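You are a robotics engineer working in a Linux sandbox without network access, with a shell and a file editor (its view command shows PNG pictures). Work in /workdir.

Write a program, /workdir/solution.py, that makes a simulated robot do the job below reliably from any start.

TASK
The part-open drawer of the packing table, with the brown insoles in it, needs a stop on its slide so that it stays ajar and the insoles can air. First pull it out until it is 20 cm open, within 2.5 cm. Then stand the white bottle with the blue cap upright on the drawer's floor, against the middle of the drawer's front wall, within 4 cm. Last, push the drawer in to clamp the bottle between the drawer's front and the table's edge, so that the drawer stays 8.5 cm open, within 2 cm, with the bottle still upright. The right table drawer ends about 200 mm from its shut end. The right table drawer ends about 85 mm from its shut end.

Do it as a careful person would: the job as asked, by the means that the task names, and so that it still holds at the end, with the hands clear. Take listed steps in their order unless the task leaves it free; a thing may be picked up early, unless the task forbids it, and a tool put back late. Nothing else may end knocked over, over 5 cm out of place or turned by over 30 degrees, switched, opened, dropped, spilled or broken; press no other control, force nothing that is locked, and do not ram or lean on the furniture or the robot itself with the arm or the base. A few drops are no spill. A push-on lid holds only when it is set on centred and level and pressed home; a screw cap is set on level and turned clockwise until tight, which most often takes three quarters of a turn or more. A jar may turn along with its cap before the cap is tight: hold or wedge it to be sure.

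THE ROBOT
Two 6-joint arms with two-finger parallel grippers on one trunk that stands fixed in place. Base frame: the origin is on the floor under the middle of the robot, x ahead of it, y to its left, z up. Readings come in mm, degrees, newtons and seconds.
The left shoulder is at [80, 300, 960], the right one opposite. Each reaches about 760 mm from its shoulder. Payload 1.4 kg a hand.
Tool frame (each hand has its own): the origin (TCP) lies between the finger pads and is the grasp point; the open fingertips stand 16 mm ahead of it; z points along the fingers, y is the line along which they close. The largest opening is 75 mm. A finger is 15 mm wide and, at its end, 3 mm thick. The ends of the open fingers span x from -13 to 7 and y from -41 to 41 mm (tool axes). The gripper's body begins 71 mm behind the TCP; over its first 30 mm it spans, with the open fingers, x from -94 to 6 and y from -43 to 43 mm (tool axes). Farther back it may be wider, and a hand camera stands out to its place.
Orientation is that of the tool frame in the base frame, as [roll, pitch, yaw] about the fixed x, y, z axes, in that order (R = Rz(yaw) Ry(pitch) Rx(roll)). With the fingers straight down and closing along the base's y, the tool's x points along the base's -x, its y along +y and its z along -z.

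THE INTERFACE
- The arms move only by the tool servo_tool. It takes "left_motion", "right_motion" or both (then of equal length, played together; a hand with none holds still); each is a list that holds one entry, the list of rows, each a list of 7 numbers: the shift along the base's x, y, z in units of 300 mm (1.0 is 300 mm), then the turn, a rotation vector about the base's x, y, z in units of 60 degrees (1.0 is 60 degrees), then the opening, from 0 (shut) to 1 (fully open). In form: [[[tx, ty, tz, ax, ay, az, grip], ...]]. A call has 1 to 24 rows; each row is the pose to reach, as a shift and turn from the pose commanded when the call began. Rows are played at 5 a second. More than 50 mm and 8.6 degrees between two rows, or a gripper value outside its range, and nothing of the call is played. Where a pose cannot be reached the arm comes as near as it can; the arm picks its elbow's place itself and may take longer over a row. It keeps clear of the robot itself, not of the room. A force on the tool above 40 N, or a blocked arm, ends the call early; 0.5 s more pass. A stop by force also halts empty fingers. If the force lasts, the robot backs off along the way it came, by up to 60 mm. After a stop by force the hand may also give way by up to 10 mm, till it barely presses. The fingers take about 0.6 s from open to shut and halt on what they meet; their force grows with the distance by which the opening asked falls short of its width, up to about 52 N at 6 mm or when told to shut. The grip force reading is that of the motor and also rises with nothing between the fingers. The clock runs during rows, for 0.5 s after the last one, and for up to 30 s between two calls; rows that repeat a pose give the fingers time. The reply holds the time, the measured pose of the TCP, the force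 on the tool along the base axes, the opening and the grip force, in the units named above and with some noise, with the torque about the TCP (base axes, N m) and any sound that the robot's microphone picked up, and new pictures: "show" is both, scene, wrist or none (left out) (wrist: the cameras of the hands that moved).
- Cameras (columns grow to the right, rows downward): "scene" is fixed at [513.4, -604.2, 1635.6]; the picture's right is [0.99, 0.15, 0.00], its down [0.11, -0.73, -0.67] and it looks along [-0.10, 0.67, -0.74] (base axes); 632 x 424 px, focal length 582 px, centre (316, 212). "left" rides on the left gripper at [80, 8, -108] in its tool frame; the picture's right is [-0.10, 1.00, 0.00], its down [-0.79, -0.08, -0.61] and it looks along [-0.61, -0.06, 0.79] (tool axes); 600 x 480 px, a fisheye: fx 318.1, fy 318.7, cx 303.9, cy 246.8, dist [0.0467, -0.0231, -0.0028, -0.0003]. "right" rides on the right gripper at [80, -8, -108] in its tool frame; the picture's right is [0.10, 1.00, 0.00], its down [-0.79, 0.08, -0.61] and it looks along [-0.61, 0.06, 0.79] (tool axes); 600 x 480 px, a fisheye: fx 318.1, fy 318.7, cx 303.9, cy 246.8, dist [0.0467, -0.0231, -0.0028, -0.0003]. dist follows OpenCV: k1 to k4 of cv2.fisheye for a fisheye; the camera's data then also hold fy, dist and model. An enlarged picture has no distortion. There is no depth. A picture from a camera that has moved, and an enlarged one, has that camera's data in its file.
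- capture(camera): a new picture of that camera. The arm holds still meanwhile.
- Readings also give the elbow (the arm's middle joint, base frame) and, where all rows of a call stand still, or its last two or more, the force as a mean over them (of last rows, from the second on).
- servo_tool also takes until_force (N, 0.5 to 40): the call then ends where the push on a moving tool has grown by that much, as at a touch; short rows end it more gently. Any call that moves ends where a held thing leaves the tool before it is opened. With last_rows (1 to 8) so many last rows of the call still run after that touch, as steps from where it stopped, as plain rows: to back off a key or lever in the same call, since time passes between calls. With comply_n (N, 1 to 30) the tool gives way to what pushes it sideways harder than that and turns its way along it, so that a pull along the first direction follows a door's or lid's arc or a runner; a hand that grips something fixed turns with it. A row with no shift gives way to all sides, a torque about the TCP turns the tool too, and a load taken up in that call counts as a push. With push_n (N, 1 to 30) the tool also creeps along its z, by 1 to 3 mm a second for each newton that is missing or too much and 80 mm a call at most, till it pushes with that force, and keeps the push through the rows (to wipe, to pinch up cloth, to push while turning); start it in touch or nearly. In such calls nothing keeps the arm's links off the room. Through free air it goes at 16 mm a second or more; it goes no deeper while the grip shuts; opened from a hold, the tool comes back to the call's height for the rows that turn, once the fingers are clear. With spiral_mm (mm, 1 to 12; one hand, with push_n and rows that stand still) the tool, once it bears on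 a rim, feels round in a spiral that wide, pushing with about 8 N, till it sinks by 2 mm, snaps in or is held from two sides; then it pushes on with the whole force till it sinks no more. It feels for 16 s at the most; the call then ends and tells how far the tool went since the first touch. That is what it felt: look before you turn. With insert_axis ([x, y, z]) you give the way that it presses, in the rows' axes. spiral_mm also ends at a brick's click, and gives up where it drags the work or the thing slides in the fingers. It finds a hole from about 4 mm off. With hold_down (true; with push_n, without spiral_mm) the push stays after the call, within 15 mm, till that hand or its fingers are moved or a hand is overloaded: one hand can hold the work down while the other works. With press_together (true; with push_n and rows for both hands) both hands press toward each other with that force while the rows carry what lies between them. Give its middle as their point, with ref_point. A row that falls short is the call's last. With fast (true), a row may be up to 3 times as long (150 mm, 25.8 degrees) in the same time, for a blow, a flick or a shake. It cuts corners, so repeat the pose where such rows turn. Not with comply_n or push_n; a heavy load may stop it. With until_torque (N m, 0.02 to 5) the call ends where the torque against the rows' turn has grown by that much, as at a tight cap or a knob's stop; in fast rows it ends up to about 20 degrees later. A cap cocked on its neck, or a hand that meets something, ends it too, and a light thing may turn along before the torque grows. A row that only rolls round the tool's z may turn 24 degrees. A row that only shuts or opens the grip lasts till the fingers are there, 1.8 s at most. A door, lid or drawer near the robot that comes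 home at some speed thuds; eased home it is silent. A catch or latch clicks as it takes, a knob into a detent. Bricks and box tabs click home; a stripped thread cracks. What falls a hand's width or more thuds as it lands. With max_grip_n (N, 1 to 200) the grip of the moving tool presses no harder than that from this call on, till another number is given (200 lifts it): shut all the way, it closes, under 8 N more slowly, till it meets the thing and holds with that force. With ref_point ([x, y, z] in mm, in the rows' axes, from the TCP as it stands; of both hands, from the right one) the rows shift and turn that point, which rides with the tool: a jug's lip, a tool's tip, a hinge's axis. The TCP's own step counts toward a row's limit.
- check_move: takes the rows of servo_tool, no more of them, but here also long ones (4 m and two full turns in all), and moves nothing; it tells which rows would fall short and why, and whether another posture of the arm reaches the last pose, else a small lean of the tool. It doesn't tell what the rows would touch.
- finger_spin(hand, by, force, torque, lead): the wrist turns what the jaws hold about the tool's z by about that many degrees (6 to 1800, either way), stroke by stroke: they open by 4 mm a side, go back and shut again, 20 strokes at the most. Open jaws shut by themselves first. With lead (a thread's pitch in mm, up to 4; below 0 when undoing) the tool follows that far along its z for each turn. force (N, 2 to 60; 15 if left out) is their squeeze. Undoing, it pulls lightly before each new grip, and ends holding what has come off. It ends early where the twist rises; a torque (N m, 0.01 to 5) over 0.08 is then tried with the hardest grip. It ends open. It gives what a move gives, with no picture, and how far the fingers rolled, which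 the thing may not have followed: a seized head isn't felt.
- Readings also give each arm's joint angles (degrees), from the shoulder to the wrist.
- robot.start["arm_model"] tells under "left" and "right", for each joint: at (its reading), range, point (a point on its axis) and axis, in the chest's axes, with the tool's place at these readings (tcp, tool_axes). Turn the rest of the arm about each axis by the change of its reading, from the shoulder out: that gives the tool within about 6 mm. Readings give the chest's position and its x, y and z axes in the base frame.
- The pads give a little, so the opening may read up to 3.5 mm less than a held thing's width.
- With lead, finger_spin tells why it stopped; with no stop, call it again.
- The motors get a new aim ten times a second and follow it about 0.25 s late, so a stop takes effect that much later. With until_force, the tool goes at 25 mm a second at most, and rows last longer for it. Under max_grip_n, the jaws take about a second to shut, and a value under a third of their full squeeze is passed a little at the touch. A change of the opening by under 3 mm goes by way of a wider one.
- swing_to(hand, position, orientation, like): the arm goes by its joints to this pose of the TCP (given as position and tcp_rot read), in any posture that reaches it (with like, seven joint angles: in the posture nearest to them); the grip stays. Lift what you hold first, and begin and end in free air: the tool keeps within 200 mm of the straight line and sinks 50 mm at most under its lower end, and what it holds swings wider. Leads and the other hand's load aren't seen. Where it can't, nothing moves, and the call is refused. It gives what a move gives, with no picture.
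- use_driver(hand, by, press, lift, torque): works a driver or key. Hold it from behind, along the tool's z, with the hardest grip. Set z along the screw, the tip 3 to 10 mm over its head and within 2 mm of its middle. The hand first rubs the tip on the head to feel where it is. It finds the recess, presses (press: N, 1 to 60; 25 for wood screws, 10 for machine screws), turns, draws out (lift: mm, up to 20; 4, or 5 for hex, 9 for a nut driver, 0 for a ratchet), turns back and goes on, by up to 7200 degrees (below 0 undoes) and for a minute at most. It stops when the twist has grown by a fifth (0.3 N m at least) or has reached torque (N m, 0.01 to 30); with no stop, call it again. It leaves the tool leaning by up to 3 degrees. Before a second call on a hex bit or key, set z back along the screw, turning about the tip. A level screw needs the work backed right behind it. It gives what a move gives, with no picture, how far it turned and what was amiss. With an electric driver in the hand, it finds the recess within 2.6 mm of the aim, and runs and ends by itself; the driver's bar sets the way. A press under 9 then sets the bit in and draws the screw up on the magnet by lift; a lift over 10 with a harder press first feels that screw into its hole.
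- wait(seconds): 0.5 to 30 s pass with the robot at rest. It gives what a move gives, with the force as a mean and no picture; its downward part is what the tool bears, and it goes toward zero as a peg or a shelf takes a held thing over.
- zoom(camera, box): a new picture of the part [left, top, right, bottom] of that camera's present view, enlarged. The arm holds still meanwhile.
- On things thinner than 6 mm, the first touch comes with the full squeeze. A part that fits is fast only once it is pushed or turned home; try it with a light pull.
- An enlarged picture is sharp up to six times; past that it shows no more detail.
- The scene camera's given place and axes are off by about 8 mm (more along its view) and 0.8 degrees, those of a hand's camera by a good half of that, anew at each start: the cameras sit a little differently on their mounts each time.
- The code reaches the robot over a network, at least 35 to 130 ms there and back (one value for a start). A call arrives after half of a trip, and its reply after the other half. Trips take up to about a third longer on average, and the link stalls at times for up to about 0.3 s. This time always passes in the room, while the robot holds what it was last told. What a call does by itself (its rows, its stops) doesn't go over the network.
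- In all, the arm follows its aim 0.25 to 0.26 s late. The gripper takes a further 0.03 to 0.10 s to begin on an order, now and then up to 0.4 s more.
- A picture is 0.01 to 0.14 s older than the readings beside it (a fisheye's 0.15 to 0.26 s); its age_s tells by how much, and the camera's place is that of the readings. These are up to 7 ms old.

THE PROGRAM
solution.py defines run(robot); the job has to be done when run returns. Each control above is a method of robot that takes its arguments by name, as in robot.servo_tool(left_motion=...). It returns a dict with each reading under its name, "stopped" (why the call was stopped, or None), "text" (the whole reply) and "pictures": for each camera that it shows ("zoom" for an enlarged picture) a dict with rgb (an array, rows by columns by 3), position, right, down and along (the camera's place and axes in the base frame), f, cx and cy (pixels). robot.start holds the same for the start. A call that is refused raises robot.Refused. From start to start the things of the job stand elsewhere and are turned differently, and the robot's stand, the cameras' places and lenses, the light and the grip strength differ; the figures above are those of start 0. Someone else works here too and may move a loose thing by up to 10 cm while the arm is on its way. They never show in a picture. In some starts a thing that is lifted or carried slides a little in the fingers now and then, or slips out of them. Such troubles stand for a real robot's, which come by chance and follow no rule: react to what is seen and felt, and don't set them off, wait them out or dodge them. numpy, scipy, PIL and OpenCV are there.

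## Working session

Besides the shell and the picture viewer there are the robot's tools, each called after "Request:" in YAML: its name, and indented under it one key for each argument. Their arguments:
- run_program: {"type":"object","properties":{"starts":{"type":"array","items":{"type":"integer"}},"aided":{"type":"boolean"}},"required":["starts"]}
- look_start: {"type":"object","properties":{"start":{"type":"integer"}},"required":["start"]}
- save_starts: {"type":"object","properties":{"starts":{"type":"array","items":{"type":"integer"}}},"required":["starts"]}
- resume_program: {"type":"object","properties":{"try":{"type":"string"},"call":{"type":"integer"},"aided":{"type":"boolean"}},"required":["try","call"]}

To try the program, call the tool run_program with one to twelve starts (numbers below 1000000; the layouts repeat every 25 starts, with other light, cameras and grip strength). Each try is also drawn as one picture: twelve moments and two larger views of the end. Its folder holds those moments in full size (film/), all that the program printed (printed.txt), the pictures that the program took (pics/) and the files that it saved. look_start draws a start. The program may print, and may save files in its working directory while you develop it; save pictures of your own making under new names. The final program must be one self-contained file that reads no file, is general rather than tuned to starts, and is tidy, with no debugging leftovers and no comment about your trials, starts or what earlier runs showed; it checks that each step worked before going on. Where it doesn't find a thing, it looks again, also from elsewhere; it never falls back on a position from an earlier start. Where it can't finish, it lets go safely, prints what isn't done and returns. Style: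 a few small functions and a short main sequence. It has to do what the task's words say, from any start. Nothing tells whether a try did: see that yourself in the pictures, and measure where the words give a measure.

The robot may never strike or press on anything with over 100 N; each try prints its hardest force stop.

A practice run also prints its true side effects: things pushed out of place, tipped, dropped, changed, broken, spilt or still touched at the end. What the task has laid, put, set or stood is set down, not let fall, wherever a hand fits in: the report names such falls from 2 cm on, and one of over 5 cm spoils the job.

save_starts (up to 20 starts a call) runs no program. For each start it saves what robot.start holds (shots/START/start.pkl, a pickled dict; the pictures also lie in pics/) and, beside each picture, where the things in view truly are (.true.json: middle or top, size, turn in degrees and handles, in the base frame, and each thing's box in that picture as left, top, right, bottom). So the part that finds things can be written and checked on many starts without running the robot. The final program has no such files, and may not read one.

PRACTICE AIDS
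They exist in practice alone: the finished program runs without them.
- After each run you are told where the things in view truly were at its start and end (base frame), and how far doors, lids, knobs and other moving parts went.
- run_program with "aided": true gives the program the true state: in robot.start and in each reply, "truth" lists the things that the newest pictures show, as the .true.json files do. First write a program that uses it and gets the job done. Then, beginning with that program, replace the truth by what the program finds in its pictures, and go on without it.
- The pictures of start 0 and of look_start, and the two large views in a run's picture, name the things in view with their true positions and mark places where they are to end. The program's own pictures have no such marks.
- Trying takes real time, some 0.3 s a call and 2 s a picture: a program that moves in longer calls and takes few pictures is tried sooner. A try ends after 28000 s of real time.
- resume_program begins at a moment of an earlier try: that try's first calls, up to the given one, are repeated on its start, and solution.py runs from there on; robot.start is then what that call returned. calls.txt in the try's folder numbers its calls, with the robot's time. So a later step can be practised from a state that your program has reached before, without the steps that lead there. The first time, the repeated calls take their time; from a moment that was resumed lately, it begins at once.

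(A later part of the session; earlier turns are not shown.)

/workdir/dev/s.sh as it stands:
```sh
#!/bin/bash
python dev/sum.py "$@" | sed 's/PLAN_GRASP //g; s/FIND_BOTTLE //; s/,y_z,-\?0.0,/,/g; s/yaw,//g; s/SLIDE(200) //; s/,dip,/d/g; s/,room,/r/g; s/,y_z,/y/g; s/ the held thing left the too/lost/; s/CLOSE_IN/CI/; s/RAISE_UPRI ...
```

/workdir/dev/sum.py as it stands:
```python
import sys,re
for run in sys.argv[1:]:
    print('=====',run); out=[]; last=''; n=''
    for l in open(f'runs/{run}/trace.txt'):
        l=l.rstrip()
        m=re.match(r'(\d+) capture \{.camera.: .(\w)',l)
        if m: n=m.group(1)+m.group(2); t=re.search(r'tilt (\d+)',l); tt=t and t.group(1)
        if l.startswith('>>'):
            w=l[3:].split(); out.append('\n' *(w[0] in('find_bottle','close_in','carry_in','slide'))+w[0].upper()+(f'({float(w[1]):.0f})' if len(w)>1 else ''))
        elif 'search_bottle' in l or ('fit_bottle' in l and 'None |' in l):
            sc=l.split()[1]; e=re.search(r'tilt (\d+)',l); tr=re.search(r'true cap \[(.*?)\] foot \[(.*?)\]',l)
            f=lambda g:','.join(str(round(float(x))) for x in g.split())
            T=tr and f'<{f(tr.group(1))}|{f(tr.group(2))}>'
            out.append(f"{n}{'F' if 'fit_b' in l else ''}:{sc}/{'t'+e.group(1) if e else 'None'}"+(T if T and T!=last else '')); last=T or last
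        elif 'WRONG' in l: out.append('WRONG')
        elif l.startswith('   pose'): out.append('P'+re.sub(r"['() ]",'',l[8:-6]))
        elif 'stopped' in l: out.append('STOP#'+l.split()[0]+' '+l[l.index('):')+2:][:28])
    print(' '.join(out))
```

Request:
run_program:
  starts: [8,48,47]
  aided: true

```text
start 8: the program ran to its end; ended at 232 s after 132 calls; force stops 0; side effects: none; picture: runs/025_start8/film.png
truly, at the start (base frame, mm): right table drawer middle [659.0, 30.0, 732.0], slid to 140.0 (shut 0.0, open 340.0); sole wash bottle middle [717.0, -8.0, 919.0], turned -168.0 degrees; right insole middle [695.0, 149.0, 709.0], turned -92.0 degrees; right insole middle [701.0, 151.0, 706.0], turned -89.0 degrees; emergency stop button middle [729.0, -572.0, 929.0], slid to 0.0 (shut 0.0, open 8.0); lid middle [717.0, -8.0, 993.0], turned -168.0 degrees
truly, at the end (base frame, mm): right table drawer middle [714.0, 30.0, 732.0], slid to 84.5 (shut 0.0, open 340.0); sole wash bottle middle [620.0, 31.0, 783.0], turned 174.0 degrees; lid middle [620.0, 31.0, 858.0], turned 174.0 degrees; right insole middle [750.0, 149.0, 709.0], turned -92.0 degrees; emergency stop button middle [729.0, -572.0, 929.0], slid to 0.0 (shut 0.0, open 8.0); right insole middle [757.0, 151.0, 706.0], turned -89.0 degrees
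truly, parts that move: right table drawer slides from 0 (shut) to 340 (open) mm: 140 at the start, 84.3 to 295.2 on the way, 84.5 at the end; emergency stop button slides from 0 (shut) to 8 (open) mm: 0 at the start, 0 to 0 on the way, 0 at the end; detector power button slides from 0 (shut) to 3 (open) mm: -0 at the start, -0 to -0 on the way, -0 at the end; small right shoe strap turns from 0 (shut) to 47 (open) degrees: 22 at the start, 22 to 22 on the way, 22 at the end; small right shoe strap middle turns from 0 (shut) to 43 (open) degrees: 17.9 at the start, 17.9 to 17.9 on the way, 17.9 at the end

start 48: the program ran to its end; ended at 304 s after 187 calls; force stops 1, the hardest at 40 N; side effects: none; picture: runs/025_start48/film.png
truly, at the start (base frame, mm): right table drawer middle [659.0, 80.0, 732.0], slid to 140.0 (shut 0.0, open 340.0); sole wash bottle middle [699.0, 29.0, 919.0], turned 78.0 degrees; inside of the right drawer top [733.0, 80.0, 704.0], turned -90.0 degrees; right insole middle [695.0, 199.0, 709.0], turned -92.0 degrees; right insole middle [701.0, 201.0, 706.0], turned -89.0 degrees; emergency stop button middle [729.0, -522.0, 929.0], slid to 0.0 (shut 0.0, open 8.0); lid middle [699.0, 29.0, 993.0], turned 78.0 degrees; red stop button middle [729.0, -588.0, 912.0], slid to -0.0 (shut 0.0, open 4.0)
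truly, at the end (base frame, mm): right table drawer middle [715.0, 80.0, 732.0], slid to 83.5 (shut 0.0, open 340.0); sole wash bottle middle [621.0, 80.0, 783.0], turned -48.0 degrees; lid middle [620.0, 80.0, 858.0], turned -48.0 degrees; emergency stop button middle [729.0, -522.0, 929.0], slid to 0.0 (shut 0.0, open 8.0); right insole middle [752.0, 199.0, 709.0], turned -92.0 degrees; right insole middle [758.0, 201.0, 706.0], turned -89.0 degrees; red stop button middle [729.0, -588.0, 912.0], slid to -0.0 (shut 0.0, open 4.0)
truly, parts that move: right table drawer slides from 0 (shut) to 340 (open) mm: 140 at the start, 83.5 to 294.8 on the way, 83.5 at the end; emergency stop button slides from 0 (shut) to 8 (open) mm: 0 at the start, 0 to 0 on the way, 0 at the end; red stop button slides from 0 (shut) to 4 (open) mm: -0 at the start, -0 to -0 on the way, -0 at the end; detector power button slides from 0 (shut) to 3 (open) mm: -0 at the start, -0 to -0 on the way, -0 at the end; small right shoe strap turns from 0 (shut) to 47 (open) degrees: 22 at the start, 22 to 22 on the way, 22 at the end; small right shoe strap middle turns from 0 (shut) to 43 (open) degrees: 17.9 at the start, 17.9 to 17.9 on the way, 17.9 at the end; small right shoe tongue turns from 0 (shut) to -55 (open) degrees: -50 at the start, -50 to -50 on the way, -50 at the end; small right shoe strap root turns from 0 (shut) to 33 (open) degrees: 8 at the start, 8 to 8 on the way, 8 at the end

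start 47: the program ran to its end; ended at 221 s after 132 calls; force stops 0; side effects: none; picture: runs/025_start47/film.png
truly, at the start (base frame, mm): right table drawer middle [609.0, -20.0, 732.0], slid to 140.0 (shut 0.0, open 340.0); sole wash bottle middle [667.0, -52.0, 919.0], turned 109.0 degrees; right insole middle [645.0, 99.0, 709.0], turned -92.0 degrees; right insole middle [651.0, 101.0, 706.0], turned -89.0 degrees; lid middle [667.0, -52.0, 993.0], turned 109.0 degrees; emergency stop button middle [679.0, -622.0, 929.0], slid to 0.0 (shut 0.0, open 8.0); left insole middle [752.0, -129.0, 706.0], turned -90.0 degrees
truly, at the end (base frame, mm): right table drawer middle [664.0, -20.0, 732.0], slid to 84.7 (shut 0.0, open 340.0); sole wash bottle middle [570.0, -12.0, 783.0], turned 124.0 degrees; inside of the right drawer top [738.0, -20.0, 704.0], turned -90.0 degrees; lid middle [570.0, -12.0, 858.0], turned 124.0 degrees; right insole middle [700.0, 99.0, 709.0], turned -92.0 degrees; emergency stop button middle [679.0, -622.0, 929.0], slid to 0.0 (shut 0.0, open 8.0)
truly, parts that move: right table drawer slides from 0 (shut) to 340 (open) mm: 140 at the start, 84.6 to 299.6 on the way, 84.7 at the end; emergency stop button slides from 0 (shut) to 8 (open) mm: 0 at the start, 0 to 0 on the way, 0 at the end; detector power button slides from 0 (shut) to 3 (open) mm: -0 at the start, -0 to -0 on the way, -0 at the end; small right shoe strap turns from 0 (shut) to 47 (open) degrees: 22 at the start, 22 to 22 on the way, 22 at the end; small right shoe strap middle turns from 0 (shut) to 43 (open) degrees: 17.9 at the start, 17.9 to 17.9 on the way, 17.9 at the end; small right shoe strap root turns from 0 (shut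) to 33 (open) degrees: 8 at the start, 8 to 8 on the way, 8 at the end
```

```bash
cd /workdir && M=30 W=260 dev/s.sh 025_start48; n=$(grep -n stopped runs/025_start48/trace.txt | head -1 | cut -d: -f1); sed -n "$((n-14)),$((n+10))p" runs/025_start48/trace.txt | cut -c1-215; grep -h "drawer 0" runs/025_start8/trace.txt | cut -c1-90 | tail -14
```

```text
===== 025_start48
36s:0.48/t0<320,-51,289|320,-51,136> Pleft,-20d10r84 
CI 39l:0.33/t4 Pleft,-20d10r109 
CARRY_IN STOP#51 lost 
75s:0.28/t90<77,-66,28|230,-66,28> 78r:0.48/t92 Pleft,-62d66y-0.36r-7 
CI 82l:0.46/t91 Pleft,-62d67y-0.35r-5 RAISE STOP#97  the force on the tool passe 
CARRY LOWER(19) YES 
SLIDE(75) YES 
169s:0.38/t0<32,1,153|32,1,0> 
SLIDE(75) YES
41 L t 68.4 2 d [-3.6  0.6 -4.4] [0.3 0.5 0.3] -> [593.6, 61.2, 1030.6] [179.6, 80.3, 159.8] F [2.5, -0.4, 1.7] gap 74.8 0.0 
42 capture {'camera': 'left'} B[699.0, 29.0, 919.0] tilt 0 cap[699.0, 29.0, 993.0] open 294.0
   fit_bottle 0.35 cap [315.6 -56.8 311.3] foot [319.7 -58.5 158.4] tilt 2 | true cap [320. -51. 289.] foot [320. -51. 136.] abs err [-8.4 -3.1 22.3] 1.9 s
43 L t 71.7 4 d [ 54.8 -19.9 -10.9] [ 0.   0.3 -0.2] -> [646.0, 40.6, 1020.2] [178.9, 80.3, 159.2] F [-5.4, 2.3, -0.4] gap 74.8 0.0 
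44 capture {'camera': 'left'} B[699.0, 29.0, 919.0] tilt 0 cap[699.0, 29.0, 993.0] open 294.0
   fit_bottle 0.34 cap [317.2 -54.6 308. ] foot [320.1 -56.  155.1] tilt 1 | true cap [320. -51. 289.] foot [320. -51. 136.] abs err [-6.7 -0.8 19. ] 1.8 s
45 L t 75.1 4 d [ 45.7 -12.2 -11.6] [-0.1  0.3 -0.3] -> [691.3, 27.8, 1009.1] [179.8, 79.9, 159.8] F [-7.2, 2.1, -1.3] gap 74.8 0.1 
46 capture {'camera': 'left'} B[699.0, 29.0, 919.0] tilt 0 cap[699.0, 29.0, 993.0] open 294.0
   fit_bottle 0.3 cap [317.8 -55.1 307.3] foot [321.6 -56.2 154.3] tilt 1 | true cap [320. -51. 289.] foot [320. -51. 136.] abs err [-6.1 -1.3 18.2] 2.0 s
47 L t 78.1 2 d [ 1.   0.1 -1.3] [-0.1 -0.1  0. ] -> [692.7, 27.5, 1006.9] [179.7, 79.8, 159.7] F [-5.4, 2.1, -0.2] gap 74.8 0.1 
48 L t 80.1 5 d [0. 0. 0.] [0. 0. 0.] -> [692.8, 27.6, 1006.9] [-179.4, 79.7, 160.6] F [-5.1, 1.2, 0.2] gap 30.0 52.5 
>> carry_in
49 L t 81.3 3 d [ 0.  0. 30.] [0. 0. 0.] -> [688.3, 29.4, 1008.9] [178.9, 75.5, 159.0] F [-7.8, 3.7, -3.7] gap 30.0 52.7 
50 L t 82.5 3 d [ 4.5 -1.8 28. ] [-1.8 -3.8 -0.1] -> [693.4, 27.6, 1029.2] [179.1, 78.3, 159.2] F [0.6, -0.7, -0.4] gap 30.0 52.9 
51 L t 84.8 14 d [-249.    52.2   17.7] [-0.6 -1.3  9.9] -> [554.0, 58.8, 1066.2] [177.9, 83.4, 163.1] F [-3.1, 2.0, 0.8] gap 0.0 40.8 stopped in row 10 (left hand): the held thing left the tool; the commanded pose 
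>> let_go
52 L t 87.0 5 d [0. 0. 0.] [0. 0. 0.] -> [553.9, 59.4, 1065.3] [177.1, 83.1, 162.4] F [-1.7, 1.0, 0.5] gap 67.8 0.1 
53 L t 88.6 5 d [-28.8   7.5  53.6] [0. 0. 0.] -> [526.9, 66.4, 1110.0] [175.3, 82.3, 160.3] F [-0.7, 1.0, -0.9] gap 67.8 0.1 
54 L t 91.7 13 d [-128.1  233.5 -224.6] [11.  81.3 12.6] -> [396.5, 296.6, 893.1] [179.3, 1.4, 179.9] F [-4.5, 0.1, -0.7] gap 67.8 0.0 
55 L t 92.7 2 d [ 2.3  3.3 -7.7] [-0.3  0.9 -0.5] -> [397.0, 300.0, 885.2] [179.4, 0.2, 179.5] F [-4.4, -0.4, -0.8] gap 67.8 0.1 
56 capture {'camera': 'scene'} B[530.0, 14.0, 732.0] tilt 90 cap[456.0, 14.0, 732.0] open 294.3
   drawer 0.43 [370.8  80.8 704.3   0.2 297.4] err [-8.2  0.8  0.3  0.2  3.1] fix [ 0.2 -0.  -0.2] 0.6 s
57 capture {'camera': 'right'} B[530.0, 14.0, 732.0] tilt 90 cap[456.0, 14.0, 732.0] open 294.3
   drawer 0.3 [375.9  80.3 703.1   0.2 295.5] err [-3.1  0.3 -0.9  0.2  1.2] fix [-1.3 -3.  -3.8] 0.8 s
58 capture {'camera': 'left'} B[530.0, 14.0, 732.0] tilt 90 cap[456.0, 14.0, 732.0] open 294.3
   drawer 0.32 [376.3  25.9 698.1  -0.5 297.6] err [-1.7 -4.1 -5.9 -0.5  2.5] fix [-2.6 -0
   drawer 0.36 [376.1  25.7 698.4  -0.5 297.1] err [-1.9 -4.3 -5.6 -0.5  1.9] fix [-2.6 -0
   drawer 0.38 [380.1  24.9 706.2  -0.4 299.7] err [ 2.1 -5.1  2.2 -0.4  4.5] fix [-0.5  1
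   drawer 0.36 [588.5  23.3 704.5  -0.4  85. ] err [-0.5 -6.7  0.5 -0.4  0.7] fix [-1.   1
   drawer 0.35 [584.2  29.2 702.8  -0.5  83.8] err [-4.8 -0.8 -1.2 -0.5 -0.5] fix [0.3 0. 
   drawer 0.35 [582.5  29.1 705.4  -0.7  83.8] err [-6.5 -0.9  1.4 -0.7 -0.5] fix [0.2 0.1
   drawer 0.29 [586.5  23.4 704.   -0.7  83.1] err [-2.5 -6.6  0.  -0.7 -1.2] fix [ 3.   1
   drawer 0.42 [582.8  28.6 704.1  -0.6  81.8] err [-6.2 -1.4  0.1 -0.6 -2.5] fix [-3.4 -0
   drawer 0.35 [587.1  24.1 704.8  -0.6  83. ] err [-1.9 -5.9  0.8 -0.6 -1.3] fix [-1.4  1
   drawer 0.38 [473.7  25.3 705.4  -0.6 201. ] err [ 1.7 -4.7  1.4 -0.6  0.1] fix [-1.   1
   drawer 0.43 [465.4  31.5 704.1  -0.6 200.1] err [-6.6  1.5  0.1 -0.6 -0.8] fix [ 0.3  0
   drawer 0.38 [473.8  18.7 704.3  -0.6 203. ] err [  1.8 -11.3   0.3  -0.6   2.1] fix [-1
   drawer 0.35 [586.2  23.5 706.6  -0.6  83.6] err [-1.8 -6.5  2.6 -0.6 -0.9] fix [-1.6  1
   drawer 0.35 [582.7  29.2 704.9  -0.7  84. ] err [-5.3 -0.8  0.9 -0.7 -0.5] fix [0.2 0.1
```

```bash
cd /workdir && awk '/^87 /{p=1} p{print} /^106 /{exit}' runs/025_start48/trace.txt | cut -c1-200
```

```text
87 L t 147.6 3 d [ 11.7 -17.8 -32.2] [-0.2 -0.2 -0.3] -> [536.8, 23.9, 794.6] [-159.3, 10.8, -177.1] F [9.2, -3.9, -0.5] gap 46.6 0.1 
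88 L t 148.6 2 d [-3.6  0.3 -0.7] [-0.   0.7  0.3] -> [530.5, 25.7, 787.0] [-159.9, 9.4, -176.8] F [5.8, -1.7, 0.4] gap 46.6 0.0 
89 L t 149.6 2 d [ 2.7 -1.5  6.9] [-0.5 -0.8 -0.1] -> [530.2, 25.2, 790.6] [-159.8, 9.4, -176.9] F [2.2, -0.5, -0.8] gap 46.6 0.1 
90 capture {'camera': 'left'} B[620.0, 14.0, 732.0] tilt 90 cap[546.0, 14.0, 732.0] open 204.2
   fit_bottle 0.44 cap [ 80.4 -69.8  31.5] foot [232.9 -72.2  43.9] tilt 95 | true cap [ 77. -66.  28.] foot [230. -66.  28.] abs err [  3.1 -11.3   7.4] 1.8 s
91 L t 153.0 5 d [ 12.5 -22.7 -52.1] [-0.4 -0.8 -0. ] -> [545.8, 0.0, 752.8] [-158.1, 11.8, -176.9] F [-7.4, 4.4, 1.1] gap 46.6 0.0 
92 L t 154.0 2 d [ -3.1   2.5 -14.3] [1.1 1.7 0.3] -> [541.5, 2.3, 737.3] [-159.2, 10.1, -176.8] F [-6.2, 3.6, 0.6] gap 46.6 0.2 
>> raise_upright
93 L t 156.8 5 d [0. 0. 0.] [0. 0. 0.] -> [540.6, 2.8, 733.4] [-159.5, 9.5, -176.9] F [3.4, -1.6, -0.5] gap 31.5 7.5 
94 L t 158.7 7 d [ 1.  -0.1 64.3] [ 0.  -0.2 -0.1] -> [540.0, 5.1, 788.4] [-160.3, 8.9, -176.9] F [6.4, -2.6, -1.8] gap 30.7 3.8 
95 L t 160.3 6 d [ 3.9 -2.6 54.2] [-0.3 -2.2 -1. ] -> [530.4, 9.1, 815.5] [-161.6, 7.2, -177.5] F [-22.0, 10.5, -4.0] gap 30.7 3.6 
96 L t 161.4 4 d [13.5 -6.6 27.1] [-1.6 -4.  -0.6] -> [530.2, 8.2, 816.0] [-162.0, 7.6, -177.7] F [-24.3, 12.0, -7.2] gap 30.7 4.0 
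97 L t 162.7 7 d [16.9 -6.  60.7] [-0.6 -8.8 -3.4] -> [531.5, 9.9, 824.6] [-162.3, 9.0, -179.3] F [-19.5, 8.3, -0.7] gap 30.7 4.1 stopped in row 4 (left hand): the force on the tool passed its limit a
98 L t 164.9 8 d [19.6 -8.1 72.3] [  2.4 -20.5  -9.3] -> [546.0, 8.2, 873.7] [-167.9, 25.2, 169.6] F [11.4, -5.7, -0.3] gap 30.9 4.8 
99 L t 166.3 4 d [ 5.1 -6.4 23.2] [-1.9 -3.7 -0.4] -> [554.1, 0.5, 900.9] [-166.4, 30.4, 170.0] F [9.4, -4.3, -0.8] gap 30.9 4.5 
100 L t 167.6 4 d [0.2 1.  0.6] [  5.4 -17.3  -9.8] -> [549.1, 3.1, 892.8] [-179.0, 43.1, 151.5] F [5.8, -3.3, -2.6] gap 30.9 5.0 
101 L t 168.6 2 d [ 5.2 -1.6  8.7] [-0.3 -2.   0.9] -> [552.9, 1.6, 898.9] [179.8, 44.9, 151.3] F [5.5, -2.4, -3.5] gap 30.9 4.2 
102 L t 170.2 5 d [0. 0. 0.] [0. 0. 0.] -> [553.2, 1.1, 900.2] [179.7, 45.2, 151.2] F [5.7, -2.9, -1.4] gap 30.7 15.1 
>> carry_in
103 L t 171.2 2 d [0.  0.  6.3] [0. 0. 0.] -> [552.4, 1.7, 900.9] [179.6, 44.9, 151.2] F [0.4, 0.1, -4.9] gap 30.7 14.3 
104 L t 172.9 6 d [-13.5  79.5  15.6] [-0.2 -0.2  4.9] -> [539.2, 76.2, 924.0] [179.4, 45.5, 156.0] F [4.4, -1.8, -3.5] gap 30.7 15.1 
105 L t 173.9 2 d [-0.3  5.  -7.5] [-0.1  0.4 -0. ] -> [538.1, 81.8, 916.0] [179.9, 45.4, 156.3] F [1.2, -1.1, -4.1] gap 30.7 14.3 
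>> line_up
106 R t 174.9 2 d [ 0.  0. 21.] [0. 0. 0.] -> [389.1, -302.4, 899.8] [-179.6, -2.1, 179.9] F [1.3, 0.1, -1.5] gap 75.0 0.0 
```

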